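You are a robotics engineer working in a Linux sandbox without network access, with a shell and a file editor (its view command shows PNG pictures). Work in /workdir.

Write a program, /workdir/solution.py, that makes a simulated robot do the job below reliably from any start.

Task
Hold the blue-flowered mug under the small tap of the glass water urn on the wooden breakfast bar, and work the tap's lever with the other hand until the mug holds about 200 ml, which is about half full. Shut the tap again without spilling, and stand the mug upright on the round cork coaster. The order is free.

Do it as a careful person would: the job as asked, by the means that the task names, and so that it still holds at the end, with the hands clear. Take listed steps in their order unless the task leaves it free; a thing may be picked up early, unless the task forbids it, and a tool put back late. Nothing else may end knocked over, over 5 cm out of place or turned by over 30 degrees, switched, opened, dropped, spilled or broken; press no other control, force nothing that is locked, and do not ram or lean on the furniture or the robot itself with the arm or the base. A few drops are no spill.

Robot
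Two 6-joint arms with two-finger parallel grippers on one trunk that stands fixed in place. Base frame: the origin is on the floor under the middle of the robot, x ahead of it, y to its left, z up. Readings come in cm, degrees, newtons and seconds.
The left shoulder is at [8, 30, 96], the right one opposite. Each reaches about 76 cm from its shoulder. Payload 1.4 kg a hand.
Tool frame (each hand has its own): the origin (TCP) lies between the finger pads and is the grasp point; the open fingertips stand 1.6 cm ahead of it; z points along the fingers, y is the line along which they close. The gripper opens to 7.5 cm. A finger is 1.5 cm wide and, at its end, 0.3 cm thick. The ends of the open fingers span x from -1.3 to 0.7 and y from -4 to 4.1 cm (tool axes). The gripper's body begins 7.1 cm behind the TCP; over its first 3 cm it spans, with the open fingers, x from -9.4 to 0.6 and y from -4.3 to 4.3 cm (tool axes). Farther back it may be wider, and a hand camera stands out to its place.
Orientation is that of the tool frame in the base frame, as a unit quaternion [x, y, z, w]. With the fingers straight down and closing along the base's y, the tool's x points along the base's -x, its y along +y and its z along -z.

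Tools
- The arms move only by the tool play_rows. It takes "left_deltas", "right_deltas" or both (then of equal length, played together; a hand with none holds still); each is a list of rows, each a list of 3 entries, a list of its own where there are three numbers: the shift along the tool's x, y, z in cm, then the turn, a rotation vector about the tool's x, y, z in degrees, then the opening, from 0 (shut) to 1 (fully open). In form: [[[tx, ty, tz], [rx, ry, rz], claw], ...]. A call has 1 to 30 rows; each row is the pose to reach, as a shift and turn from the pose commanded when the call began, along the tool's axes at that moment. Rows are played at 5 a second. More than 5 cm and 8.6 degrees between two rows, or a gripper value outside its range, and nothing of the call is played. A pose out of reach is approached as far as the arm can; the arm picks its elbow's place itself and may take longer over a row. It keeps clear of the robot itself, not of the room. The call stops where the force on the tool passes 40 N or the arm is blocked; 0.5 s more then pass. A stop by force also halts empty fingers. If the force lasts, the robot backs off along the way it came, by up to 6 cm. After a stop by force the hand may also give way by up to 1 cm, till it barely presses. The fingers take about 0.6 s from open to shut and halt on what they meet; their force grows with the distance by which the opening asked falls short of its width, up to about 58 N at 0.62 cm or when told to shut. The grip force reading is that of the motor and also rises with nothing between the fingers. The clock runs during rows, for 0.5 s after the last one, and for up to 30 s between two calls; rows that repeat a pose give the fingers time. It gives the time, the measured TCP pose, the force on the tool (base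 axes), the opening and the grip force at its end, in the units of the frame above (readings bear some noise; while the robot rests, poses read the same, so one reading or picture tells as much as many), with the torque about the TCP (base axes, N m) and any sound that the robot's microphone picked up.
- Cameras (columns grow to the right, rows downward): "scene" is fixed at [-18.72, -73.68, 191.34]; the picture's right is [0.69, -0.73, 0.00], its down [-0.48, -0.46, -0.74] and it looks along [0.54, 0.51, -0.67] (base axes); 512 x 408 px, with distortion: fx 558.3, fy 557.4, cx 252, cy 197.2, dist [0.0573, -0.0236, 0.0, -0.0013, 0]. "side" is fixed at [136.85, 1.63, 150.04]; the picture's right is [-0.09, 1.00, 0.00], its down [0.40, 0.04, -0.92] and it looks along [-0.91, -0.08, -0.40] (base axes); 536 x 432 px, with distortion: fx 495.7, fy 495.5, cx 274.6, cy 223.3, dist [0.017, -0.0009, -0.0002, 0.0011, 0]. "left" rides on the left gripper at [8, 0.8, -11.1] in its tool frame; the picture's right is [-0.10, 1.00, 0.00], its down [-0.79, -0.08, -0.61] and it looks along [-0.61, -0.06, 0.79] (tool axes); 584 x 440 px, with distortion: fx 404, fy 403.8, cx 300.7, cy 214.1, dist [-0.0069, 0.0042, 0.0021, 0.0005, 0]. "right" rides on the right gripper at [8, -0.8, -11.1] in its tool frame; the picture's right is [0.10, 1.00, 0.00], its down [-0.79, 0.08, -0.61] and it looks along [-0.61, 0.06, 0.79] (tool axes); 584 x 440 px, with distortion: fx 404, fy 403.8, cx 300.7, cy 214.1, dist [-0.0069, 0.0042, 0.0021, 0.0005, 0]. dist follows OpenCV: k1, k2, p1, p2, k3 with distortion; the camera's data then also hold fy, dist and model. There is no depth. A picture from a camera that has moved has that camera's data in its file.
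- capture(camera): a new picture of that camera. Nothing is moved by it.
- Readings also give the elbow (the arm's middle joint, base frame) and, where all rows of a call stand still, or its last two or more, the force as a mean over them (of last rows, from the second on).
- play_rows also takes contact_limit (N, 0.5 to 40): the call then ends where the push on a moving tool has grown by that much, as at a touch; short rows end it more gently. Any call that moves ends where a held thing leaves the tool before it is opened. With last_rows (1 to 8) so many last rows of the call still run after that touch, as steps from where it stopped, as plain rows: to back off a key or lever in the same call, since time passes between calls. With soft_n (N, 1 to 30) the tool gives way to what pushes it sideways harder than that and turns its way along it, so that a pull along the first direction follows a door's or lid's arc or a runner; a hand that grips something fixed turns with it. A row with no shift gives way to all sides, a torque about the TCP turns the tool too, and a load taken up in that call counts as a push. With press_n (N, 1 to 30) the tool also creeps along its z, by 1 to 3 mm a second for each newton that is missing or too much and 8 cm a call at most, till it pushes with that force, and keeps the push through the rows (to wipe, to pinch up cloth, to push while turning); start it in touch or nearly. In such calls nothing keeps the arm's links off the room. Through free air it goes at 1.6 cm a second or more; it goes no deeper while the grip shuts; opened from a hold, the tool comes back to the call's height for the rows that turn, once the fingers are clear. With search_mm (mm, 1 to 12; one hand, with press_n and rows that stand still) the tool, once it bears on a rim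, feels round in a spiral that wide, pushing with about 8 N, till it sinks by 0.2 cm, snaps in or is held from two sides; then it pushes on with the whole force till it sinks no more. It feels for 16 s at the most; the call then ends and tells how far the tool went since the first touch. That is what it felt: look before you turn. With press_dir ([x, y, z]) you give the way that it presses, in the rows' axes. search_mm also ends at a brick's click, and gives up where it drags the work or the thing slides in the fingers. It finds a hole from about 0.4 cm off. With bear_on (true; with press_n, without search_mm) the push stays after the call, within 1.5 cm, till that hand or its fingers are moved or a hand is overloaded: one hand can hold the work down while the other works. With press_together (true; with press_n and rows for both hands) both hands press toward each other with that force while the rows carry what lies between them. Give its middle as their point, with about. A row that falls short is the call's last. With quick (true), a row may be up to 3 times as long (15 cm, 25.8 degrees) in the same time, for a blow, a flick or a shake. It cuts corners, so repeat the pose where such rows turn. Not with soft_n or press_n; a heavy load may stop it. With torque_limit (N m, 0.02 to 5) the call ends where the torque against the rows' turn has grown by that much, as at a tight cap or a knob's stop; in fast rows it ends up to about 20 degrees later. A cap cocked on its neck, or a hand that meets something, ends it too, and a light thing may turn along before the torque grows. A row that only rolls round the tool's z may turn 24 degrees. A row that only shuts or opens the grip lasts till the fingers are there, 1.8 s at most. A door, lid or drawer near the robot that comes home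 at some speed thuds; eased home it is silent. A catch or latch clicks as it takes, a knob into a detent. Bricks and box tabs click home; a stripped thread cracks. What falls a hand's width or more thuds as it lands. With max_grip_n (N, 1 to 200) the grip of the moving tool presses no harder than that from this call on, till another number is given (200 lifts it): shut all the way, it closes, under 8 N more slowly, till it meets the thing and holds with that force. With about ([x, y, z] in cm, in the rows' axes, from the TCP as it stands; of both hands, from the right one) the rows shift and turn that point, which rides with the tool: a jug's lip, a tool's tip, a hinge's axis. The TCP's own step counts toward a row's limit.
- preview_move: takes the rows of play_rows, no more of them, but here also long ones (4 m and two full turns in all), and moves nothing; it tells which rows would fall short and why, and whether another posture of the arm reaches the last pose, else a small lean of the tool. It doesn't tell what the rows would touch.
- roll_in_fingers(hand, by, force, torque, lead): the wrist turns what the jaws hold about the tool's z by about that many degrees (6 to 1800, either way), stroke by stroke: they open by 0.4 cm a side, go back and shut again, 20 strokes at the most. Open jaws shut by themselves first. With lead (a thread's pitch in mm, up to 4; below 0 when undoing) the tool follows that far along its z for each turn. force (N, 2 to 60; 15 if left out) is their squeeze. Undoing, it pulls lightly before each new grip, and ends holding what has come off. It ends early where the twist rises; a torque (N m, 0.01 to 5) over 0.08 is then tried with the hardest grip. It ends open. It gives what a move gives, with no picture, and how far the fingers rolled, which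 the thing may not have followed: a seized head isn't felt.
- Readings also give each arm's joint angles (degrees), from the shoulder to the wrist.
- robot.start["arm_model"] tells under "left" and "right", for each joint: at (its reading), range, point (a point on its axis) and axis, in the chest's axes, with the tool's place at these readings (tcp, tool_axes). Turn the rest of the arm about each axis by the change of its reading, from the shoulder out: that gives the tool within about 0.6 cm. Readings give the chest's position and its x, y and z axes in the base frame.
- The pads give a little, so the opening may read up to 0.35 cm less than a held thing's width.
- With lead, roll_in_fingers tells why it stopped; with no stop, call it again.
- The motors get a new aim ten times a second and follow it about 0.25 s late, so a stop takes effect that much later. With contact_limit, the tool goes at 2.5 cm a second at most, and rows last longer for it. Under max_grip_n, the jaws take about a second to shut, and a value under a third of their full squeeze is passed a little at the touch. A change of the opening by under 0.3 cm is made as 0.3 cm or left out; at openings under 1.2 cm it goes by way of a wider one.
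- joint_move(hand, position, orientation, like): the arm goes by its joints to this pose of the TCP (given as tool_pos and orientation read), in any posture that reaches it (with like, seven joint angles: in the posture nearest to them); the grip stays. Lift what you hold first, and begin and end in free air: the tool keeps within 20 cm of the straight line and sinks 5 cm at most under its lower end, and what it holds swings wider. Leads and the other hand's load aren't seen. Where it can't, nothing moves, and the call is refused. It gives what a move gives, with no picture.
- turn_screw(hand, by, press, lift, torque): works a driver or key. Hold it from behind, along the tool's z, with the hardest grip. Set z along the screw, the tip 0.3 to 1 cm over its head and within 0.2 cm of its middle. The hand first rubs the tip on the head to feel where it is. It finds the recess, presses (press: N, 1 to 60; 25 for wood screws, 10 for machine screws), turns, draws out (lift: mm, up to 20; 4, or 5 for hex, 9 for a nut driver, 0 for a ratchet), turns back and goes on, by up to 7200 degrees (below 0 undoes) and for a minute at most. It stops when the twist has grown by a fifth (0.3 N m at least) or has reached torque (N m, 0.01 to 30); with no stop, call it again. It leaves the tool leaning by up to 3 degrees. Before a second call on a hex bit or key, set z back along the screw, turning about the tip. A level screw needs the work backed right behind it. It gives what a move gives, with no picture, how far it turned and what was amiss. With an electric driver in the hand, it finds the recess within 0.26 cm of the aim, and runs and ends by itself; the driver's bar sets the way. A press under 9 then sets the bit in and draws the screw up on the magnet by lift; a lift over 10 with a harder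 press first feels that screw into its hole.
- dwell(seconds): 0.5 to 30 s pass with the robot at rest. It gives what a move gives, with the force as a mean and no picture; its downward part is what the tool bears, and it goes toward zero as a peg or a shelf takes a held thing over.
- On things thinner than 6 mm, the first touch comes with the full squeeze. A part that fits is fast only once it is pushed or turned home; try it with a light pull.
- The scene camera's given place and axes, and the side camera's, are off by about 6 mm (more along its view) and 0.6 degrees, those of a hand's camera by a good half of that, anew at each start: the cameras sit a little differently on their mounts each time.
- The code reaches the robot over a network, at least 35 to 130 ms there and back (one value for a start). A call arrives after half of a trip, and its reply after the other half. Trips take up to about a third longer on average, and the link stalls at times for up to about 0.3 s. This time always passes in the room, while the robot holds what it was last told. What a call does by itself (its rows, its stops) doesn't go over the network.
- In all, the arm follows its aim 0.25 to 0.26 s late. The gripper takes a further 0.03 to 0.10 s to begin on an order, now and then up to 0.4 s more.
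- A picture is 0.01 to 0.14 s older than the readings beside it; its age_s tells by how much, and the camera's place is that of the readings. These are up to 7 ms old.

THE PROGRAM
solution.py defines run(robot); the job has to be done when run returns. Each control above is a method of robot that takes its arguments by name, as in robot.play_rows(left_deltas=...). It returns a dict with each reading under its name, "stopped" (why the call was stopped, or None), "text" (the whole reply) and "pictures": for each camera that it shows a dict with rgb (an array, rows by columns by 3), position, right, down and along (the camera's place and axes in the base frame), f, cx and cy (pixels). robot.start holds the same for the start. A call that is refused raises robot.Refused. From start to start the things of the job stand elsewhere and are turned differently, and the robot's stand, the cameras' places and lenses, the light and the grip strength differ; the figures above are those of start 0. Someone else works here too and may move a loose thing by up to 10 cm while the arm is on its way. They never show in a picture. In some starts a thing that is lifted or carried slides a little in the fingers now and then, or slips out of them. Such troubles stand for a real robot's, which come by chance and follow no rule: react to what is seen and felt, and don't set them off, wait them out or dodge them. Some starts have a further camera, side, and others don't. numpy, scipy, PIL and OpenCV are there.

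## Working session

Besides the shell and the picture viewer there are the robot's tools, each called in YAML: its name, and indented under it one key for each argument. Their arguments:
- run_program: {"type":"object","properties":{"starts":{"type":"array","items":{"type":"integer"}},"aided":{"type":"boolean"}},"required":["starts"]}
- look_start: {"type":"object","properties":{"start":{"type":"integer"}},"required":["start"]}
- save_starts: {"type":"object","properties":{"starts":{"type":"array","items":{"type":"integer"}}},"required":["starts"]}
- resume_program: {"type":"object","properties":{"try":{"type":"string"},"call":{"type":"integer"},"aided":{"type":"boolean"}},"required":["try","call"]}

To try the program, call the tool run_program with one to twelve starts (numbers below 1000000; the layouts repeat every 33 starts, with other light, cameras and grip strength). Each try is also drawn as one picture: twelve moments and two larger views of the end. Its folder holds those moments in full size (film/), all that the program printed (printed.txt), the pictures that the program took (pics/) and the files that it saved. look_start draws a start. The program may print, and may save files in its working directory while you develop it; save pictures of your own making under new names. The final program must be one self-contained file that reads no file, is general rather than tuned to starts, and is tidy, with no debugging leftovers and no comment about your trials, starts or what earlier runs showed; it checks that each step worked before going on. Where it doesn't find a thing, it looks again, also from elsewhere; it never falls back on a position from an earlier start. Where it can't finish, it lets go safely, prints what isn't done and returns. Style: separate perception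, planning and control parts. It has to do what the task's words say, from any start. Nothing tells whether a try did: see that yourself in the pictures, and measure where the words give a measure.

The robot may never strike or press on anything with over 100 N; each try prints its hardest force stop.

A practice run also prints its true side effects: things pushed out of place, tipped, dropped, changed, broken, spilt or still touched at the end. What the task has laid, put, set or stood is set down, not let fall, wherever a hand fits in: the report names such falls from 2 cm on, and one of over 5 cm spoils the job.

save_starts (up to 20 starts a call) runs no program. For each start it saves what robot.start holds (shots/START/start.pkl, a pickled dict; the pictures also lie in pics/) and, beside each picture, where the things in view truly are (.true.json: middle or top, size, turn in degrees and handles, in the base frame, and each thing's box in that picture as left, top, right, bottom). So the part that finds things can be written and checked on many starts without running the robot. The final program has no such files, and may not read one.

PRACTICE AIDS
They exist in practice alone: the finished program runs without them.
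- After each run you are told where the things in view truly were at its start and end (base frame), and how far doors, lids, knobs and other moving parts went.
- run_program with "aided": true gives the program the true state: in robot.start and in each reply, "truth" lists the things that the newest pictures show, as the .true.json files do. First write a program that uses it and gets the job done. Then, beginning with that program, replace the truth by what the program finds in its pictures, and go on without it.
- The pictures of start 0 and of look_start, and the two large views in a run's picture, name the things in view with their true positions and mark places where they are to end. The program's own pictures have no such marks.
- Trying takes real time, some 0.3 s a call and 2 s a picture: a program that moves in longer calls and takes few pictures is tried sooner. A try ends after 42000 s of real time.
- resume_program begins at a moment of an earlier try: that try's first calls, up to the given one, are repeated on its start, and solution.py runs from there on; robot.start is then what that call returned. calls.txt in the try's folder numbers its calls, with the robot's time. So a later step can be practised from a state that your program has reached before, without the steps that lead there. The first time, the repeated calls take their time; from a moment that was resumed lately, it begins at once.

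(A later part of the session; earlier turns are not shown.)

```bash
cd /workdir; cat src/35_mug.py
```

```text
# =====================================================================
# Perception: the mug and the water in it
# =====================================================================

# The mug's frame has its origin in the middle of the foot and x towards the handle.
MUG_HEIGHT, MUG_FOOT, MUG_RIM, MUG_WALL, MUG_FLOOR = 10.0, 3.08, 4.22, 0.25, 0.65
HANDLE = np.array([(4.3, 0, 8.7), (5.9, 0, 9.15), (7.1, 0, 8.6), (7.75, 0, 7.2), (6.4, 0, 4.1), (3.8, 0, 2.5)])


def mug_radius(height):
    return MUG_FOOT + (MUG_RIM - MUG_FOOT) * height / MUG_HEIGHT


def mug_hull(pose):
    around = level(np.arange(0, 360, 15))
    return carry(pose, np.vstack([MUG_FOOT * around, MUG_RIM * around + MUG_HEIGHT * UP]))


def mug_outline(pose, view):
    """The silhouette of the mug's body."""
    eye = carry(inverse(pose), view.eye)
    facing = bearing(eye)
    half = np.degrees(np.arccos(np.clip(mug_radius(eye[2]) / np.hypot(*eye[:2]), -1, 1)))
    arc = np.linspace(-0.95, 0.95, 20)
    flanks = [Edges.line(MUG_FOOT * out, MUG_RIM * out + MUG_HEIGHT * UP, out, 24)
              for out in level(facing + half * np.array([-1, 1]))]
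    foot = Edges.ring(MUG_FOOT, 0.1, facing + arc * half)
    rim = Edges.ring(MUG_RIM, MUG_HEIGHT - 0.1, facing + (180 + arc * (180 - half) if eye[2] > MUG_HEIGHT else arc * half))
    return Edges.join(flanks + [replace(foot, out=foot.out - 2 * UP), replace(rim, out=rim.out + 3 * UP)]).moved(pose)


def mug_edge(drop):
    return (np.maximum(drop("china"), 0) + np.abs(drop("blue"))) / 0.6 + np.maximum(-drop("green"), 0) / 0.5


def fit_mug(views, pose, tilt=0.1, shift=1.0, height=0.4, strict=False):
    """The mug's pose, if it is near the given one; its handle's bearing is left as it is.

    A strict fit does not put up with a mug that only overlaps the outline.
    """
    def placed(x):
        return pose @ frame(5 * UP) @ nudge((x[0], x[1], 0, *x[2:])) @ frame(-5 * UP)

    x, share, seen = fit_outline(views, lambda x, view: mug_outline(placed(x), view), mug_edge,
                                 (tilt, tilt, shift, shift, height), (2, 3, 4))
    inside = carry(placed(x), 0.8 * mug_hull(frame()) * (1, 1, 0) + np.linspace(1, 9.8, 48)[:, None] * UP)
    china, shown = np.sum([view.values("china", inside) for view in views], (0, 2))
    note("   fit_mug", [v.name for v in views] if len(views) < 4 else len(views), x, round(share, 2), seen, round(china / max(shown, 1), 2), shown)
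    filled = china / max(shown, 1)
    return placed(x) if seen >= 20 and filled > 0.8 and share > (1.38 - filled if strict else 0.25) else None


def mug_scores(view, places):
    """How much a view looks like the blue and white mug standing at each of the places."""
    toward = unit((view.eye - places) * (1, 1, 0))[..., None, :]
    across = np.cross(toward, UP)
    heights, offsets = (a.reshape(-1, 1) for a in np.meshgrid([1.5, 3.5, 5.5, 7.5, 9.0], [-0.65, 0.0, 0.65]))
    inside = places[..., None, :] + heights * UP + mug_radius(heights) * (offsets * across + 0.6 * toward)
    heights, offsets = (a.reshape(-1, 1) for a in np.meshgrid([0.5, 3.0, 5.5, 8.0], [-1.35, 1.35]))
    outside = places[..., None, :] + np.concatenate([heights * UP + mug_radius(heights) * offsets * across,
                                                     5.0 * toward + np.array([[-1.5], [1.5]]) * across], -2)
    china, shown = view.values("china", inside)
    beside, clear = view.values("china", outside)
    flowers = np.minimum(view.values("flowers", inside)[0].mean(-1) / 0.1, 1)
    return 2 * (china - 0.8 * shown).mean(-1) + (0.6 * clear - beside).mean(-1) + 0.4 * flowers


def handle_scores(view, pose, bearings):
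    """How much a view shows a handle at each of the bearings, which are counted from the pose's x."""
    line = np.vstack([np.linspace(a, b, 5, endpoint=False) for a, b in zip(HANDLE, HANDLE[1:])])
    points = carry(pose, line @ np.swapaxes(turn(2, bearings), 1, 2))
    across = unit(np.cross(np.gradient(points, axis=1), points - view.eye))
    middle, shown = view.values("china", points)
    beside_body = middle - 0.4 - 0.3 * sum(view.values("china", points + s * across)[0] for s in (-0.75, 0.75))
    light = [view.values("light", points + s * across)[0] for s in (-0.6, -0.15, 0.15, 0.6)]
    ridge = np.clip(np.minimum(light[1] - light[0], light[2] - light[3]) / 0.3, -0.3, 1) - view.values("flowers", points)[0]
    in_front = (points - pose[:3, 3]) @ unit((view.eye - pose[:3, 3]) * (1, 1, 0)) > 3
    over_body = sample(view.shadow(mug_hull(pose)).astype(np.float32), view.project(points)) > 0.5
    return (shown * np.where(over_body, 0.4 * in_front * ridge, beside_body)).mean(1)


def with_handle(views, pose, trust=0.0):
    """The mug's pose turned to where the views show its handle; trust is how much its present bearing counts."""
    bearings = np.arange(-180.0, 180.0)
    votes = trust * np.exp(-0.5 * (bearings / 15) ** 2)
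    for view in views:
        own = fit_mug([view], pose)
        if own is not None:
            votes += ndimage.maximum_filter1d(handle_scores(view, own, bearings), 7, mode="wrap")
    votes = ndimage.gaussian_filter1d(votes, 3.0, mode="wrap")
    best = bearings[votes.argmax()]
    note("   handle", best, votes.max().round(2), votes[np.abs(wrap(bearings - best)) > 25].max().round(2))
    sure = votes.max() > votes[np.abs(wrap(bearings - best)) > 25].max() + 0.12
    return pose @ frame(axes=turn(2, best)) if sure else None


def find_mug(views, bar):
    """The pose of the mug, wherever it stands on the bar."""
    places = bar.sheet(1.0, 42.0) + 0.3 * UP
    scores = sum(mug_scores(view, places) for view in views)
    note("   find_mug", scores.max().round(2))
    pose = fit_mug(views, frame(places.reshape(-1, 3)[scores.argmax()]), shift=1.5) if scores.max() > 0.7 else None
    return None if pose is None else with_handle(views, pose)


class Pattern:
    """The flowers on the near side of the mug, by which its slides in the fingers are followed."""

    SPREAD = np.array([4.0, 6.0, 4.0, 0.3, 0.2, 0.3])

    def __init__(self, view, mug):
        heights = np.arange(0.8, 9.7, 0.25)[:, None, None]
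        out = level(bearing(carry(inverse(mug), view.eye)) + np.arange(-60, 61, 4.0))
        points = mug_radius(heights) * out + heights * UP
        pixels, shown = view.locate(carry(mug, points))
        self.points, self.tones = points[shown], sample(cv2.GaussianBlur(view.flowers, (0, 0), 4), pixels[shown])

    def follow(self, view, mug, tool):
        """The mug's pose, if it has stayed near the given one in the tool's pinch."""
        image = cv2.GaussianBlur(view.flowers, (0, 0), 4)

        def placed(x):
            return tool @ nudge(x * self.SPREAD) @ inverse(tool) @ mug

        def tones(x):
            return sample(image, view.project(carry(placed(x), self.points)))

        x = least_squares(lambda x: np.r_[3 * (tones(x) - self.tones), x], np.zeros(6), loss="soft_l1", max_nfev=30).x
        alike = np.corrcoef(tones(x), self.tones)[0, 1]
        note("   pattern", x * self.SPREAD, round(alike, 2), len(self.points))
        return placed(x) if alike > 0.5 else None


def volume_at(height):
    """What the mug holds when the water stands at a height over its foot."""
    a, b = mug_radius(MUG_FLOOR) - 0.6 * MUG_WALL, mug_radius(height) - 0.6 * MUG_WALL
    return np.pi / 3 * (height - MUG_FLOOR) * (a * a + a * b + b * b)


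def water_in(view, pose):
    """The volume of water, from the dark, greenish line that its surface draws round the far inner wall."""
    eye = carry(inverse(pose), view.eye)
    heights = np.arange(1.5, 9.6, 0.05)
    out = level(bearing(eye) + 180 + np.linspace(-75, 75, 61))
    z = (heights[:, None] - (mug_radius(heights)[:, None] - MUG_WALL) * (out @ pose[2, :3]))[..., None]
    rings = (mug_radius(z) - MUG_WALL) * out + z * UP
    at_rim = rings + (eye - rings) * (MUG_HEIGHT - z) / (eye[2] - z)
    light, shown = view.values("light", carry(pose, rings))
    green = view.values("green", carry(pose, rings))[0]
    shown &= np.hypot(at_rim[..., 0], at_rim[..., 1]) < MUG_RIM - MUG_WALL - 0.2
    line = light[10:] + light[:-10] - 2 * light[5:-5] + 2 * (green[4:-6] - green[10:])
    shown = shown[10:] & shown[5:-5] & shown[:-10]
    strength = np.array([np.median(row[ok]) if ok.sum() >= 12 else 0.0 for row, ok in zip(line, shown)])
    clear = (strength == ndimage.maximum_filter1d(strength, 21)) & (strength > max(0.08, 0.55 * strength.max()))
    note("   water", [(round(h, 2), round(s, 2)) for h, s in zip(heights[5:-5].tolist(), strength.tolist()) if s > 0.04 and s == strength[np.abs(heights[5:-5] - h) < 0.5].max()], "lowest", heights[5:-5][shown.sum(1) >= 12][:1])
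    return float(volume_at(heights[5:-5][clear][-1] + 0.1)) if clear.any() else None
```

```bash
cd /workdir; cat src/30_bar.py src/40_urn.py
```

```text
# =====================================================================
# Perception: the bar and the coaster
# =====================================================================

BAR_WIDTH = 56.0
COASTER_RADIUS, COASTER_HEIGHT = 4.55, 0.7


@dataclass
class Bar:
    """The bar's top. Its frame has x pointing out over the near end, y along that end, and z = 0 on the top."""
    pose: np.ndarray

    @property
    def top(self):
        return self.pose[2, 3]

    def inset(self, points):
        """How far inside the top's edges points lie."""
        local = carry(inverse(self.pose), points)
        return np.minimum(-local[..., 0], BAR_WIDTH / 2 - np.abs(local[..., 1]))

    def sheet(self, step, length=48.0):
        """Points that cover the near part of the top."""
        return carry(self.pose, grid(np.arange(-length, 0, step), np.arange(-BAR_WIDTH / 2, BAR_WIDTH / 2, step)))


def matched_spots(views, pairs):
    """Where the matched rays cross."""
    spots = []
    for a, b, first, second in pairs:
        ra, rb = first @ views[a].pose[:3, :3].T, second @ views[b].pose[:3, :3].T
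        normal, line = np.cross(ra, rb), views[b].eye - views[a].eye
        sine = np.linalg.norm(normal, axis=1) + 1e-9
        far = (np.cross(line, rb) * normal).sum(1) / sine ** 2
        spots.append((views[a].eye + far[:, None] * ra)[(sine > 0.15) & (np.abs(normal @ line) < 0.3 * sine) & (far > 10)])
    return np.vstack(spots)


def laid_flat(view, image, points):
    """An image's values at a sheet of points, and where the view shows them."""
    pixels, shown = view.locate(points)
    return cv2.remap(image, pixels.astype(np.float32), None, cv2.INTER_LINEAR), shown


def likeness(views, points, spots):
    """The share of the views in which points have the colour that the spots have there."""
    total = count = np.zeros(points.shape[:2])
    for view in views:
        tone = np.dstack([view.light / 0.35, view.cool / 0.12, view.green / 0.07])
        known, shown = laid_flat(view, tone, spots[None])
        if shown.sum() >= 20:
            found, seen = laid_flat(view, tone, points)
            total = total + seen * np.exp(-0.25 * ((found - np.median(known[shown], 0)) ** 2).sum(-1))
            count = count + seen
    return total / np.maximum(count, 2)


def find_bar(views, pairs):
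    """The bar's top is the level on which most matched spots lie, as far as it keeps their colour."""
    spots = matched_spots(views, pairs)
    spots = spots[(spots[:, 0] > 30) & (spots[:, 0] < 85) & (np.abs(spots[:, 1]) < 50) & (spots[:, 2] > 70)]
    near = np.abs(spots[:, None, 2] - spots[:, 2]) < 0.6
    if len(spots) == 0 or near.sum(1).max() < 40:
        return None
    spots = spots[near[near.sum(1).argmax()]]
    middle = np.median(spots, 0)
    steps = np.arange(-60, 60, 0.5)
    gain = likeness(views, middle + grid(steps, steps), spots) - 0.5
    best = (0.0, None)
    for heading in np.arange(110.0, 250.5, 1.0):
        cells = sample(gain.T, (grid(steps[20:-20], steps)[..., :2] @ turn(2, heading)[:2, :2].T + 60) * 2)
        sums = ndimage.uniform_filter1d(cells.cumsum(0), int(2 * BAR_WIDTH) + 1, 1, mode="nearest")
        sums[60:] -= 0.5 * sums[:-60].copy()
        end, across = np.unravel_index(sums.argmax(), sums.shape)
        if sums[end, across] > best[0]:
            best = (sums[end, across], frame(middle, turn(2, heading)) @ frame((steps[20 + end], steps[across], 0)))
    return Bar(best[1]) if best[0] > 5 else None


def fit_coaster(views, place, spread=0.8):
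    """The middle of the coaster's top, if it lies near the place."""
    rim = Edges.ring(COASTER_RADIUS, 0.0, np.arange(0, 360, 6.0))
    shift, share, seen = fit_outline(views, lambda x, view: rim.moved(frame(place + x)), lambda drop: drop("light") / 0.2,
                                     (spread, spread, 0.2), (0, 1))
    note("   fit_coaster", [v.name for v in views], shift, round(share, 2), seen)
    return place + shift if share > 0.35 and seen >= 20 else None


def find_coaster(views, bar):
    """The coaster is the light brown disc on the bar."""
    places = bar.sheet(0.7, 42.0) + COASTER_HEIGHT * UP
    around = level(np.arange(0, 360, 20.0))
    steps, count = 0.0, 0.0
    for view in views:
        inner, seen = view.values("light", places[:, :, None] + (COASTER_RADIUS - 0.9) * around)
        outer, too = view.values("light", places[:, :, None] + (COASTER_RADIUS + 1.1) * around)
        brown = view.values("china", places[:, :, None] + (COASTER_RADIUS - 0.9) * around)[0] < 0.75
        steps = steps + (seen & too) * np.where(brown, np.clip((inner - outer) / 0.2, -1, 1), -0.3)
        count = count + (seen & too)
    scores = np.sort(steps / np.maximum(count, max(1, len(views) / 5)), -1)[..., :-3].mean(-1)
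    note("   find_coaster", scores.max().round(2))
    return fit_coaster(views, places.reshape(-1, 3)[scores.argmax()]) if scores.max() > 0.35 else None


# =====================================================================
# Perception: the urn and its tap
# =====================================================================

# The urn's frame has its origin on the bar under the lever's pivot and x along the shut lever.
URN_AXIS = np.array([-12.3, 0.0, 0.0])
STAND_RADIUS, STAND_UNDER, STAND_TOP = 9.85, 12.35, 13.85
LEGS = URN_AXIS + 8.0 * level(np.arange(45, 360, 90))
GLASS_RADIUS, GLASS_TOP = 8.75, 25.0
PIPE_HEIGHT, PIPE_RADIUS = 15.8, 0.66
SPOUT = np.array([1.5, 0.0, 13.6])
LEVER_HEIGHT, LEVER_LENGTH, LEVER_RADIUS = 18.15, 4.96, 0.47


def stand_outline(eye):
    facing = bearing(eye - URN_AXIS) + np.linspace(-60, 60, 20)
    parts = [Edges.ring(STAND_RADIUS, z, facing).moved(frame(URN_AXIS)) for z in (STAND_UNDER, STAND_TOP)]
    for leg in LEGS:
        edges = Edges.rod(leg + 0.5 * UP, leg + STAND_UNDER * UP, 1.05, eye, 8)
        sight = edges.points + (eye - edges.points) * (STAND_UNDER - edges.points[:, 2:]) / (eye[2] - edges.points[:, 2:])
        parts.append(replace(edges, seen=np.hypot(*(sight - URN_AXIS)[:, :2].T) > STAND_RADIUS + 0.3))
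    return Edges.join(parts)


def lever_outline(eye, angle):
    lever = level(angle)
    tip = LEVER_LENGTH * lever + LEVER_HEIGHT * UP
    end = 0.3 * unit(np.cross(lever, eye - tip))
    return Edges.join([Edges.rod(tip - 5.2 * lever, tip - 0.3 * lever, LEVER_RADIUS, eye, 16),
                       Edges.line(tip - end, tip + end, lever, 4)])


def tap_outline(eye):
    return Edges.join([lever_outline(eye, 0.0), Edges.rod((-3.2, 0, PIPE_HEIGHT), (-0.9, 0, PIPE_HEIGHT), PIPE_RADIUS, eye, 6),
                       Edges.rod(SPOUT + 0.2 * UP, SPOUT + 1.1 * UP, PIPE_RADIUS, eye, 4)])


def any_edge(drop):
    return np.hypot(drop("light"), drop("cool")) / 0.3


def hide_behind_urn(view, pose):
    around = level(np.arange(0, 360, 15))
    hull = URN_AXIS + np.vstack([STAND_RADIUS * around + STAND_UNDER * UP, GLASS_RADIUS * around + GLASS_TOP * UP])
    view.cover(carry(pose, hull), np.linalg.norm(carry(pose, hull.mean(0)) - view.eye) + 10)


def fit_urn(views, pose, turned=2.0, shift=1.0, height=0.5):
    """The urn's pose, if it is near the given one."""
    def placed(x):
        return pose @ frame(URN_AXIS / 2) @ frame(x[1:], turn(2, x[0])) @ frame(-URN_AXIS / 2)

    def outline(x, view):
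        eye = carry(inverse(placed(x)), view.eye)
        return Edges.join([stand_outline(eye), tap_outline(eye)]).moved(placed(x))

    x, share, seen = fit_outline(views, outline, any_edge, (turned, shift, shift, height), (1, 2, 3))
    note("   fit_urn", [v.name for v in views] if len(views) < 4 else len(views), x, round(share, 2), seen)
    return placed(x) if share > 0.4 and seen >= 40 else None


def lever_angle(view, urn):
    """How far the lever stands open."""
    angles = np.arange(-6, 50, 1.0)
    scores = []
    for angle in angles:
        edges = lever_outline(carry(inverse(urn), view.eye), angle).moved(urn)
        strength = edge_profiles(view, edges, any_edge, np.arange(-1, 1.1, 0.5))[2]
        scores.append((np.minimum(strength, 2).mean(1) * view.locate(edges.points)[1]).mean())
    note("   lever", angles[np.argmax(scores)], np.max(scores).round(2))
    return angles[np.argmax(scores)]


def urn_scores(view, places):
    """How much a view looks like the urn, clear water over a wooden stand, with its axis at each of the places."""
    toward = unit((view.eye - places) * (1, 1, 0))[..., None, :]
    angles = np.radians(np.linspace(-65, 65, 7))[:, None]
    out = np.cos(angles) * toward + np.sin(angles) * np.cross(toward, UP)
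    score = 0.0
    for radius, height, sign in ((STAND_RADIUS, 13.1, -2), (GLASS_RADIUS, 16.0, 1), (GLASS_RADIUS, 19.0, 0.5), (GLASS_RADIUS, 22.0, 0.5)):
        china, shown = view.values("china", places[..., None, :] + radius * out + height * UP)
        score = score + sign * (china - 0.65 * shown).mean(-1)
    return score


def find_urn(views, bar):
    """The urn's pose; the search begins with the tap pointing at the bar's near end."""
    places = bar.sheet(1.0)
    scores = sum(urn_scores(view, places) for view in views)
    return fit_urn(views, frame(places.reshape(-1, 3)[scores.argmax()], bar.pose[:3, :3]) @ frame(-URN_AXIS), 4.0, 1.6)
```

```bash
cd /workdir; cat src/50_planning.py
```

```text
# =====================================================================
# Planning: room, free moves and places to look from
# =====================================================================

OPENING = 4.4
RESTS = {side: frame((31.5, y, 110.0), hand_axes(0, 45)) for side, y in zip(SIDES, (41.0, -41.0))}


def other(side):
    return SIDES[1 - SIDES.index(side)]


def from_box(points, low, high):
    beyond = np.maximum(np.subtract(low, points), points - high)
    return np.linalg.norm(np.maximum(beyond, 0), axis=-1) + np.minimum(beyond.max(-1), 0)


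def from_drum(points, radius, height):
    return from_box(np.stack([np.hypot(points[..., 0], points[..., 1]), points[..., 2]], -1), (-radius, 0), (radius, height))


def from_balls(centres, radii):
    """An obstacle made of balls."""
    return lambda points: (cdist(points.reshape(-1, 3), centres) - radii).min(1).reshape(points.shape[:-1])


@dataclass
class Scene:
    """Where things were last seen. The methods are obstacles: they tell how far points are from a thing."""
    bar: Bar
    urn: np.ndarray
    coaster: np.ndarray
    mug: np.ndarray

    def from_furniture(self, points):
        slab = from_box(carry(inverse(self.bar.pose), points), (-200, -BAR_WIDTH / 2, -100), (0, BAR_WIDTH / 2, 0.3))
        return np.minimum(slab, from_drum(carry(inverse(self.urn), points) - URN_AXIS, STAND_RADIUS, GLASS_TOP))

    def from_tap(self, points):
        local = carry(inverse(self.urn), points)
        return np.minimum(from_box(local, (-3, -0.8, SPOUT[2]), (2.2, 0.8, LEVER_HEIGHT)),
                          from_box(local, (-1, -0.5, LEVER_HEIGHT - 0.5), (LEVER_LENGTH, 0.5, LEVER_HEIGHT + 0.5)))

    def from_mug(self, points):
        local = carry(inverse(self.mug), points)
        return np.minimum(from_drum(local, MUG_RIM, MUG_HEIGHT), from_box(local, (0, -0.6, 2.0), (8.2, 0.6, 9.5)))


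def clearance(arm, q, obstacles, gap=OPENING):
    centres, radii = arm.balls(q, gap)
    return np.min([(obstacle(centres) - radii).min(-1) for obstacle in obstacles], 0)


def strain(slack, room):
    """0 for an arm at ease; it rises towards joint limits and obstacles, and is infinite too near them."""
    value = sum(np.maximum(0, lack) ** 2 for lack in ((14 - slack) / 6, (7 - slack) / 1.5, (3.5 - room) / 1.5))
    return np.where((slack > 2) & (room > 0.5), value, np.inf)


def strain_at(arm, poses, obstacles, gap=OPENING, less_slack=0.0, less_room=0.0):
    """The strain of an arm at tool poses, where it may do with less slack and less room than usual."""
    q = arm.joints(poses)
    slack, room = arm.slack(q) + less_slack, np.zeros(q.shape[:-1])
    if (slack > 2).any():
        room[slack > 2] = clearance(arm, q[slack > 2], obstacles, gap) + less_room
    return strain(slack, room)


def travel(a, b):
    return np.linalg.norm((a - b) * (1, 1, 0.7, 0.4, 0.4, 0.3), axis=-1)


def way_back(previous, node):
    """The nodes of a shortest path, from its source to the node."""
    nodes = [node]
    while previous[nodes[-1]] >= 0:
        nodes.append(previous[nodes[-1]])
    return nodes[::-1]


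def plan_route(arm, start, goal, rest, obstacles, gap):
    """Joint angles at the corners of a way for the empty hand, drawing back or rising where it has to."""
    dodges = ((5, 0), (12, 0), (0, 6), (6, 6), (13, 8), (5, 16))
    poses = [start, goal, rest] + [shifted(drawn_back(end, back), up * UP) for end in (start, goal) for back, up in dodges]
    q = arm.joints(np.array(poses))
    a, b = np.triu_indices(len(q), 1)
    steps = q[a, None] + (q[b] - q[a])[:, None] * np.linspace(0, 1, 30)[:, None]
    room, slack = clearance(arm, steps, obstacles, gap), arm.slack(steps)
    tightest = min(1.0, room[0, 0] - 0.3, room[0, -1] - 0.3)
    free = (room.min(1) > tightest) & (slack.min(1) > min(1.0, slack[0, 0] - 0.5, slack[0, -1] - 0.5))
    cost = 4 + travel(q[a], q[b]) * (1 + (np.maximum(0, 4 - room) ** 2).mean(1))
    graph = sparse.csr_matrix((cost[free], (a[free], b[free])), shape=(len(q), len(q)))
    far, previous = dijkstra(graph, directed=False, indices=0, return_predecessors=True)
    if np.isinf(far[1]):
        raise NoWay("there is no free way for the hand")
    return q[way_back(previous, 1)]


def plan_vantages(arm, camera, near, target, obstacles, screens, distance, elevation):
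    """Tool poses from which the camera sees the target past the screens and the fingers, each from its own bearing, best first."""
    azimuths, rises, spans = np.meshgrid(np.arange(0, 360, 15.0), elevation + np.arange(-14, 8, 7.0),
                                         distance * np.array([0.9, 1.05, 1.25, 1.5]), indexing="ij")
    facing = turn(2, azimuths + 90) @ turn(0, -90 - rises)
    eyes = target - spans[..., None] * facing[..., 2]
    cameras = frame(eyes[..., None, :], facing[..., None, :, :] @ turn(2, np.arange(0, 360, 15.0)) @ turn(0, -13.0))
    poses = cameras @ inverse(camera)
    sights = target + (eyes - target)[..., None, :] * np.linspace(0.1, 1, 19)[:, None]
    hidden = np.maximum(0, 3.5 - np.min([screen(sights).min(-1) for screen in screens], 0))
    cost = np.where(hidden < 3, hidden ** 2, np.inf) + ((rises - elevation) / 6) ** 2 + (4 * (spans / distance - 1)) ** 2
    cost = cost[..., None] + strain_at(arm, poses, obstacles) + travel(arm.joints(poses), near) / 25
    cost, poses = cost.reshape(len(cost), -1), poses.reshape(len(cost), -1, 4, 4)
    return [poses[k, cost[k].argmin()] for k in np.argsort(cost.min(1)) if np.isfinite(cost[k].min())]


# =====================================================================
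# Planning: grips, the station at the tap, and the mug's way
# =====================================================================

LIFT = 1.6
FILL_SPOT = np.array([2.8, 0.0, LIFT])
YAWS = np.arange(0, 360, 15.0)
PINCH_HEIGHTS = {50: 7.6, 62: 8.8, 74: 9.65}  # by the hand's pitch: as deep as the finger fits into the mug
HOVER, STAND_OFF = 3.2, 9.0  # how far short of a grasp the hand stops to look


@dataclass(frozen=True)
class Grip:
    """A hold on the mug: by the handle (flank 0), or by the wall at the rim to the hand's left (1) or right (-1)."""
    side: str
    pitch: float
    flank: int = 0
    heading: float = 180.0  # the hand's, counted from the handle's bearing

    def tool(self):
        """The tool's pose in the mug's frame."""
        if self.flank == 0:
            return frame((6.3, 0.0, 6.8), hand_axes(180, self.pitch))
        place = (1.0, 3.5 * self.flank, PINCH_HEIGHTS[self.pitch])
        return frame(axes=turn(2, self.heading)) @ frame(place, turn(0, -5.0 * self.flank) @ hand_axes(0, self.pitch))

    def short_of(self, grasp, cm):
        """A pose some way behind the grasp, with the fingertips clear of the rim."""
        rise = MUG_HEIGHT + 2.4 - PINCH_HEIGHTS[self.pitch] if self.flank else 0.25 * cm
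        return shifted(grasp, rise * UP - cm * unit(grasp[..., :3, 2] * (1, 1, 0)))

    def fits(self):
        """Whether the handle is where this grip needs it."""
        return self.heading == 180 if self.flank == 0 else abs(wrap(self.heading + 100 * self.flank)) > 50

    def risk(self):
        return abs(self.pitch - 55) / 10 if self.flank == 0 else 1.5 + (self.pitch - 50) / 5


HANDLE_GRIPS = [Grip(side, pitch) for side in SIDES for pitch in (45, 55, 65)]
RIM_GRIPS = [Grip(side, pitch, flank, 0.0) for side in SIDES for pitch in PINCH_HEIGHTS for flank in (1, -1)]


@dataclass
class Station:
    """How the one hand holds the mug under the tap and the other turns the lever."""
    grip: Grip
    yaw: float  # the handle's bearing in the urn's frame
    pitch: float
    angle: float

    def mug(self, urn):
        return urn @ frame(FILL_SPOT, turn(2, self.yaw))

    def lever(self, urn, angle):
        """The tool's pose on the lever when that stands open by the angle."""
        return urn @ frame(axes=turn(2, angle)) @ frame((3.3, 0.0, LEVER_HEIGHT + 0.25), hand_axes(180, self.pitch))


def plan_station(arms, scene):
    """The easiest station; the hand nearer the coaster is preferred for the mug."""
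    best = (np.inf, None)
    yaws = np.arange(-120, 121, 5.0)
    for grip, pitch, angle in itertools.product(HANDLE_GRIPS, (60, 70, 80, 90), (35, 27, 20)):
        holder, worker = arms[grip.side], arms[other(grip.side)]
        station = Station(grip, yaws, pitch, angle)
        turning = station.lever(scene.urn, np.linspace(-3, angle, 5))
        turning = np.concatenate([turning, drawn_back(turning[:1], 5.0)])
        cost = strain_at(worker, turning, [scene.from_furniture], 3.0).max()
        if np.isfinite(cost):
            centres, radii = worker.balls(worker.joints(turning), 2.0)
            swept = from_balls(centres.reshape(-1, 3), np.tile(radii, len(turning)))
            cost = cost + strain_at(holder, station.mug(scene.urn) @ grip.tool(), [scene.from_furniture, scene.from_tap, swept], 1.0)
            cost += grip.risk() + abs(pitch - 80) / 10 + (35 - angle) / 8
            cost += 5 * (np.linalg.norm(holder.base - scene.coaster) > np.linalg.norm(worker.base - scene.coaster))
            if cost.min() < best[0]:
                best = (cost.min(), replace(station, yaw=yaws[cost.argmin()]))
    if best[1] is None:
        raise Trouble("the hands cannot both reach the tap")
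    note("   station", best)
    return best[1]


class Roadmap:
    """The ways in which the mug can be carried over the bar, set down and taken again by either hand.

    Its nodes are (grip, the hand's heading from the handle, place, the mug's yaw) for a held mug, then (place, yaw)
    for a standing one. Place 0 and yaw 0 are the mug's present ones, and place 1 is the goal.
    """

    def __init__(self, arms, scene, goal, full):
        self.scene = scene
        self.grips = HANDLE_GRIPS + RIM_GRIPS
        places = carry(scene.urn, grid(FILL_SPOT[0] + 3.5 * np.arange(-8, 6), 3.5 * np.arange(-10, 11))).reshape(-1, 3)
        places = places[(scene.bar.inset(places) > 1.0) & (scene.from_furniture(places + 6 * UP) > MUG_RIM + 1)
                        & (np.linalg.norm(places - scene.coaster, axis=1) > COASTER_RADIUS + MUG_FOOT)]
        self.places = np.vstack([scene.mug[:3, 3], goal, places])
        self.places[:, 2] = scene.urn[2, 3]
        self.yaws = bearing(scene.mug[:3, 0]) + YAWS
        carrying, changing = np.moveaxis(np.array([self.costs(arms, grip, full) for grip in self.grips]), 1, 0)
        self.held = np.arange(carrying.size, dtype=np.int32).reshape(carrying.shape)
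        self.standing = carrying.size + self.held[0, 0]
        spans = cdist(self.places, self.places)
        off_coaster = np.linalg.norm(self.places - scene.coaster, axis=1)
        reach = np.where(off_coaster < COASTER_RADIUS + MUG_FOOT, 12.0, 5.2)
        reach[0] = max(reach[0], spans[0, 2:].min() + 2.5)
        a, b = np.nonzero(np.triu(spans < np.maximum(reach, reach[:, None])))
        edges = [(self.held, np.broadcast_to(self.standing, self.held.shape), changing)]
        for step in (-1, 0, 1):
            length = np.hypot(spans[a, b], 2.5 * step)[:, None].astype(np.float32) + 0.01
            cost = length * (carrying[:, :, a] + np.roll(carrying, step, -1)[:, :, b]) / 2
            edges.append((self.held[:, :, a], np.roll(self.held, step, -1)[:, :, b], cost))
        first, second, cost = (np.concatenate([edge[k][np.isfinite(edge[2])] for edge in edges]) for k in range(3))
        self.graph = sparse.csr_matrix((cost, (first, second)), shape=(self.standing.max() + 1,) * 2)

    def costs(self, arms, grip, full):
        """What a centimetre of carrying costs with the grip, and what taking or leaving the mug does."""
        scene, arm, idle = self.scene, arms[grip.side], arms[other(grip.side)]
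        obstacles = [scene.from_furniture, scene.from_tap, from_balls(*idle.balls(idle.joints(RESTS[other(grip.side)]), OPENING))]
        grasps = frame(self.places[:, None], turn(2, self.yaws)) @ grip.tool()
        inset = scene.bar.inset(self.places)
        carrying = 1 + strain_at(arm, shifted(grasps, LIFT * UP), obstacles, 1.0) + np.maximum(0, 5 - inset)[:, None] ** 2 / 2
        if grip.flank:
            carrying += 3 * (scene.from_furniture(self.places + 9 * UP) < 7.5)[:, None]
        approach = np.array([grasps, grip.short_of(grasps, HOVER), grip.short_of(grasps, STAND_OFF)])
        changing = np.array([strain_at(arm, poses, obstacles) for poses in approach]).max(0)
        last_resort = 20 + strain_at(arm, approach[:, 0], obstacles, less_slack=np.array([[4], [4], [20]]), less_room=1.0)
        changing[0] = np.minimum(changing[0], last_resort.max(0))
        changing = 40 + 15 * (changing + grip.risk() + 10 * (full and grip.flank != 0))
        changing[2:] += 15 * np.maximum(0, 7 - inset[2:, None])
        changing[2:][(inset[2:] < 4.5) | (np.linalg.norm(self.places[2:] - scene.coaster, axis=1) < 9.5)] = np.inf
        carrying[0] = np.minimum(carrying[0], 20)
        costs = np.full((2, len(YAWS)) + carrying.shape, np.inf, np.float32)
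        for k, heading in enumerate(YAWS):
            if replace(grip, heading=heading).fits():
                costs[:, k] = np.roll([carrying, changing], -k if grip.flank else 0, -1)
        return costs

    def nodes(self, grip):
        """The nodes of a mug held with the grip, by place and yaw."""
        kind = self.grips.index(replace(grip, heading=0.0) if grip.flank else grip)
        return self.held[kind, list(YAWS).index(grip.heading)]

    def first_leg(self, grip, goals):
        """From the present grip (None for a standing mug) towards the cheapest of the goal nodes.

        Returns the grip for the first leg, the mug's poses along it, and whether it ends at the goal.
        """
        source = self.standing[0, 0] if grip is None else self.nodes(grip)[0, 0]
        far, previous = dijkstra(self.graph, directed=False, indices=source, return_predecessors=True)
        goals = np.ravel(goals)
        if np.isinf(far[goals].min()):
            raise NoWay("the hands have no way to bring the mug there")
        way = way_back(previous, goals[far[goals].argmin()])
        legs = [list(nodes) for held, nodes in itertools.groupby(way, lambda node: node < self.held.size) if held]
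        kinds, headings, places, yaws = np.unravel_index(legs[0], self.held.shape)
        note("   legs", round(far[goals].min()), [(lambda k, h, p, y: (self.grips[k[0]].side[0], self.grips[k[0]].pitch, self.grips[k[0]].flank, int(YAWS[h[0]]), self.places[p[-1], :2].round().tolist(), round(wrap(self.yaws[y[-1]]))))(*np.unravel_index(leg, self.held.shape)) for leg in legs])
        poses = frame(self.places[places], turn(2, self.yaws[yaws]))
        return replace(self.grips[kinds[0]], heading=YAWS[headings[0]]), list(poses), len(legs) == 1
```

```bash
cd /workdir; cat src/60_control.py
```

```text
# =====================================================================
# Control: the arms
# =====================================================================

FULL_GAP = 7.5
ROW, CALL_END = 0.2, 0.6  # seconds that a row takes, and that pass after a call's last one
LONGEST_LEAD = 7.0  # an arm that trails its command by much more counts as blocked


class Hand:
    """One hand. Poses are true poses; the command leads them by what the soft joints give to load and friction."""

    def __init__(self, body, side):
        self.body, self.side, self.arm = body, side, body.rig.arms[side]
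        self.opening = FULL_GAP
        self.centre = np.zeros(3)  # of the weight borne, in the tool frame
        self.start_anew()

    def start_anew(self):
        """Takes the present pose for the commanded one, as the robot does after a stop."""
        self.weight, self.arm.bend = 0.0, np.zeros(6)
        self.goal, self.wanted = self.pose, self.joints
        self.trim, self.drift = np.zeros(6), np.zeros(6)
        self.aim, self.aim_known = read_pose(self.body.reading, self.side), False

    @property
    def pose(self):
        return self.arm.true(read_pose(self.body.reading, self.side))

    @property
    def joints(self):
        return self.arm.joints(self.pose)

    @property
    def gap(self):
        return self.body.reading[f"{self.side}_finger_gap"]

    @property
    def twist(self):
        """The torque on the tool about the vertical."""
        return self.body.reading[f"{self.side}_ft_torque"][2]

    @property
    def balls(self):
        return self.arm.balls(self.joints, self.gap)

    def command(self, pose):
        """The next pose to command so that the tool goes to this one."""
        arm = self.arm
        self.goal = arm.attainable(pose)
        q = arm.joints(self.goal)
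        self.drift = np.clip(self.drift + (q + self.trim - self.wanted) / 0.2, -1, 1)
        self.wanted = q + self.trim
        sag = arm.sag(self.goal, self.weight, self.centre)
        arm.bend = sag * (0, 0, 0, -0.28, -0.28, -0.28)
        lead = self.trim + sag + self.drift * arm.friction(q)
        far = apart(arm.pose(q + lead - arm.bend), self.goal)[0]
        return arm.as_read(q + lead * LONGEST_LEAD / max(far, LONGEST_LEAD))

    def commands(self, poses, weight=None):
        """Commands for a pose a row, while the weight borne changes evenly to the one given."""
        weights = np.linspace(self.weight, self.weight if weight is None else weight, len(poses) + 1)[1:]
        return [self.command(pose) for pose, self.weight in zip(poses, weights)]

    def rows(self, aims):
        """Commanded poses in the robot's own terms."""
        return [[step[:3, 3].tolist(), rotvec(step[:3, :3]).tolist(), self.opening / FULL_GAP] for step in inverse(self.aim) @ aims]

    def follow(self, poses, weight=None):
        self.body.play({self.side: self.commands(poses, weight)})

    def sweep(self, corners):
        """Poses, one a row, along straight lines between joint angles."""
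        self.trim[:] = 0
        poses = []
        for a, b in zip(corners, corners[1:]):
            fine = self.arm.pose(np.linspace(a, b, 21))
            rows = 20 * max(max(far / 3.2, angle / 6.5) for far, angle in map(apart, fine, fine[1:]))
            poses += list(self.arm.pose(np.linspace(a, b, int(rows) + 2))[1:])
        return poses + poses[-1:]

    def reach(self, goal, cm=1.2, within=0.25, weight=None):
        """Goes straight to the goal, and takes up what friction leaves of the move."""
        goal = self.arm.attainable(goal)
        self.follow(between(self.goal, goal, cm, 4.0) + [goal], weight)
        for _ in range(4):
            far, angle = apart(self.pose, goal)
            if far < within and angle < 1.2:
                return
            error = self.arm.joints(goal) - self.joints
            self.trim = np.clip(self.trim + np.clip(error, -1, 1) * (np.abs(error) > 0.1), -2.5, 2.5)
            self.follow([goal] * 2)

    def fingers(self, opening):
        self.opening = opening
        self.body.play({self.side: [self.aim] * 2})
        return self.gap


class Body:
    """The link to the robot: it plays rows for the hands and takes pictures."""

    def __init__(self, robot):
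        self.robot, self.rig, self.reading = robot, Rig(robot.start), robot.start
        self.hands = {side: Hand(self, side) for side in SIDES}
        self.fixed_cameras = [name for name in self.rig.mounts if name not in SIDES]
        self.scene = None

    @property
    def clock(self):
        return self.reading["clock"]

    def play(self, commands):
        """Plays one commanded pose a row for each hand named."""
        rows = {}
        for side, poses in commands.items():
            rows[side] = [self.hands[side].aim]
            for pose in poses:
                rows[side] += between(rows[side][-1], pose, 4.8, 8.4)
        count = max(map(len, rows.values()))
        for first in range(1, count, 30):
            aims = {side: np.array(poses + poses[-1:] * count)[first:min(first + 30, count)] for side, poses in rows.items()}
            try:
                self.reading = self.robot.play_rows(**{f"{side}_deltas": self.hands[side].rows(aims[side]) for side in aims})
            except self.robot.Refused as refusal:
                raise Trouble(f"a move was refused ({refusal})") from refusal
            for side in aims:
                self.hands[side].aim = aims[side][-1]
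            why = self.reading["stopped"] or next((key for key in self.reading if "out of reach" in key), None)
            if why:
                for hand in self.hands.values():
                    hand.start_anew()
                raise Trouble(f"a move ended early ({why})")

    def look(self, name):
        """A new picture, with what the arms and the urn hide in it."""
        picture = self.robot.capture(camera=name)["pictures"][name]
        view = self.rig.view(name, picture, self.hands[name].gap if name in SIDES else None)
        for side in SIDES:
            if side != name:
                view.cover_balls(*self.hands[side].balls)
        if self.scene:
            hide_behind_urn(view, self.scene.urn)
        return view

    def fixed_looks(self):
        return [self.look(name) for name in self.fixed_cameras]

    def obstacles(self, side):
        return [self.scene.from_furniture, self.scene.from_tap, self.scene.from_mug, from_balls(*self.hands[other(side)].balls)]

    def go(self, side, goal):
        """Takes an empty hand to the goal, round whatever is in the way."""
        hand = self.hands[side]
        if apart(hand.goal, goal) > (0.1, 0.1):
            route = plan_route(hand.arm, hand.goal, goal, RESTS[side], self.obstacles(side), max(hand.gap, hand.opening))
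            hand.follow(hand.sweep(route))

    def rest(self, side):
        """Takes an empty hand out of the way; where it comes to stand tells where its command lies."""
        hand = self.hands[side]
        self.go(side, RESTS[side])
        if not hand.aim_known:
            hand.aim, hand.aim_known = hand.aim @ inverse(hand.goal) @ hand.pose, True

    def vantages(self, side, target, distance, elevation):
        obstacles, hand = self.obstacles(side), self.hands[side]
        return plan_vantages(hand.arm, self.rig.camera(side), hand.joints, target, obstacles,
                             [obstacles[0], obstacles[-1]], distance, elevation)

    def visit(self, side, target, distance, elevation, count):
        """Takes a hand to some vantages on the target, one after the other."""
        for vantage in self.vantages(side, target, distance, elevation)[:count]:
            try:
                self.go(side, vantage)
            except NoWay:
                continue
            yield vantage


# =====================================================================
# Control: looking round
# =====================================================================

# For the left hand, and mirrored for the right: place, heading, pitch, roll and opening.
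FIRST_TOUR = [((36, 38, 120), 20, 50, 95, FULL_GAP), ((34, 18, 122), 0, 55, 105, 0), ((34, 28, 134), -5, 70, 110, 0),
              ((36, 24, 116), -10, 42, 45, FULL_GAP), ((36, 26, 118), -35, 55, 0, FULL_GAP),
              ((34, 26, 117), 0, 42, -75, 0), ((34, 34, 118), -15, 50, 75, 0)]
SECOND_TOUR = [((36, 44, 122), 5, 58, 90, FULL_GAP), ((35, 20, 127), 10, 64, 100, 0), ((36, 22, 119), -20, 52, 60, 0),
               ((38, 32, 119), -25, 52, 10, 0), ((32, 30, 120), -5, 55, 95, 0)]


def mirrored(side, place, heading, pitch, roll):
    sign = 1 if side == "left" else -1
    return frame(np.multiply(place, (1, sign, 1)), hand_axes(sign * heading, pitch, sign * roll))


def raise_hands(body):
    """Draws both hands back from the bar and lifts them over it."""
    commands = {}
    for side, hand in body.hands.items():
        y = hand.pose[1, 3]
        corners = [hand.pose, frame((28, y, 90), hand.pose[:3, :3]), frame((28, y, 104), hand_axes(0, 20)),
                   mirrored(side, (30, 34, 116), 0, 50, 30)]
        commands[side] = hand.commands(smoothed(corners, 3.0, 6.0, 1))
    body.play(commands)


def tour(body, stops):
    """Pictures from both hands at each of the stops."""
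    views = []
    for *where, opening in stops:
        commands = {}
        for side, hand in body.hands.items():
            hand.opening = opening
            commands[side] = hand.commands(hand.sweep([hand.joints, hand.arm.joints(mirrored(side, *where))]))
        body.play(commands)
        views += [body.look(side) for side in SIDES]
    return views


def survey(body):
    """Calibrates the arms and cameras, and finds the things of the job."""
    views = []
    raise_hands(body)
    for stops in (FIRST_TOUR, SECOND_TOUR):
        fresh = tour(body, stops) + body.fixed_looks()
        views += fresh
        pairs = matched_sights(views)
        if not pairs or min(body.rig.calibrate(views, pairs).values()) < 30:
            continue
        bar = find_bar(views, pairs)
        urn = find_urn(views, bar) if bar else None
        if urn is None:
            continue
        for view in fresh:
            hide_behind_urn(view, urn)
        coaster, mug = find_coaster(fresh, bar), find_mug(fresh, bar)
        if coaster is not None and mug is not None:
            body.scene = Scene(bar, urn, coaster, mug)
            for hand in body.hands.values():
                hand.goal = hand.pose
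            return
    raise Trouble("the urn, the mug and the coaster were not all found")


def search(body, find, last_place, free_sides):
    """Looks for a thing all over the bar, from more and more places, till it is found."""
    for turn_number in range(4):
        views = []
        for side in free_sides:
            vantages = body.vantages(side, last_place, 38.0, 40.0)
            if vantages:
                body.go(side, vantages[2 * turn_number % len(vantages)])
                views.append(body.look(side))
                body.rest(side)
        found = find(views + body.fixed_looks(), body.scene.bar)
        if found is not None:
            return found
    raise Trouble("a thing is not to be seen on the bar")
```

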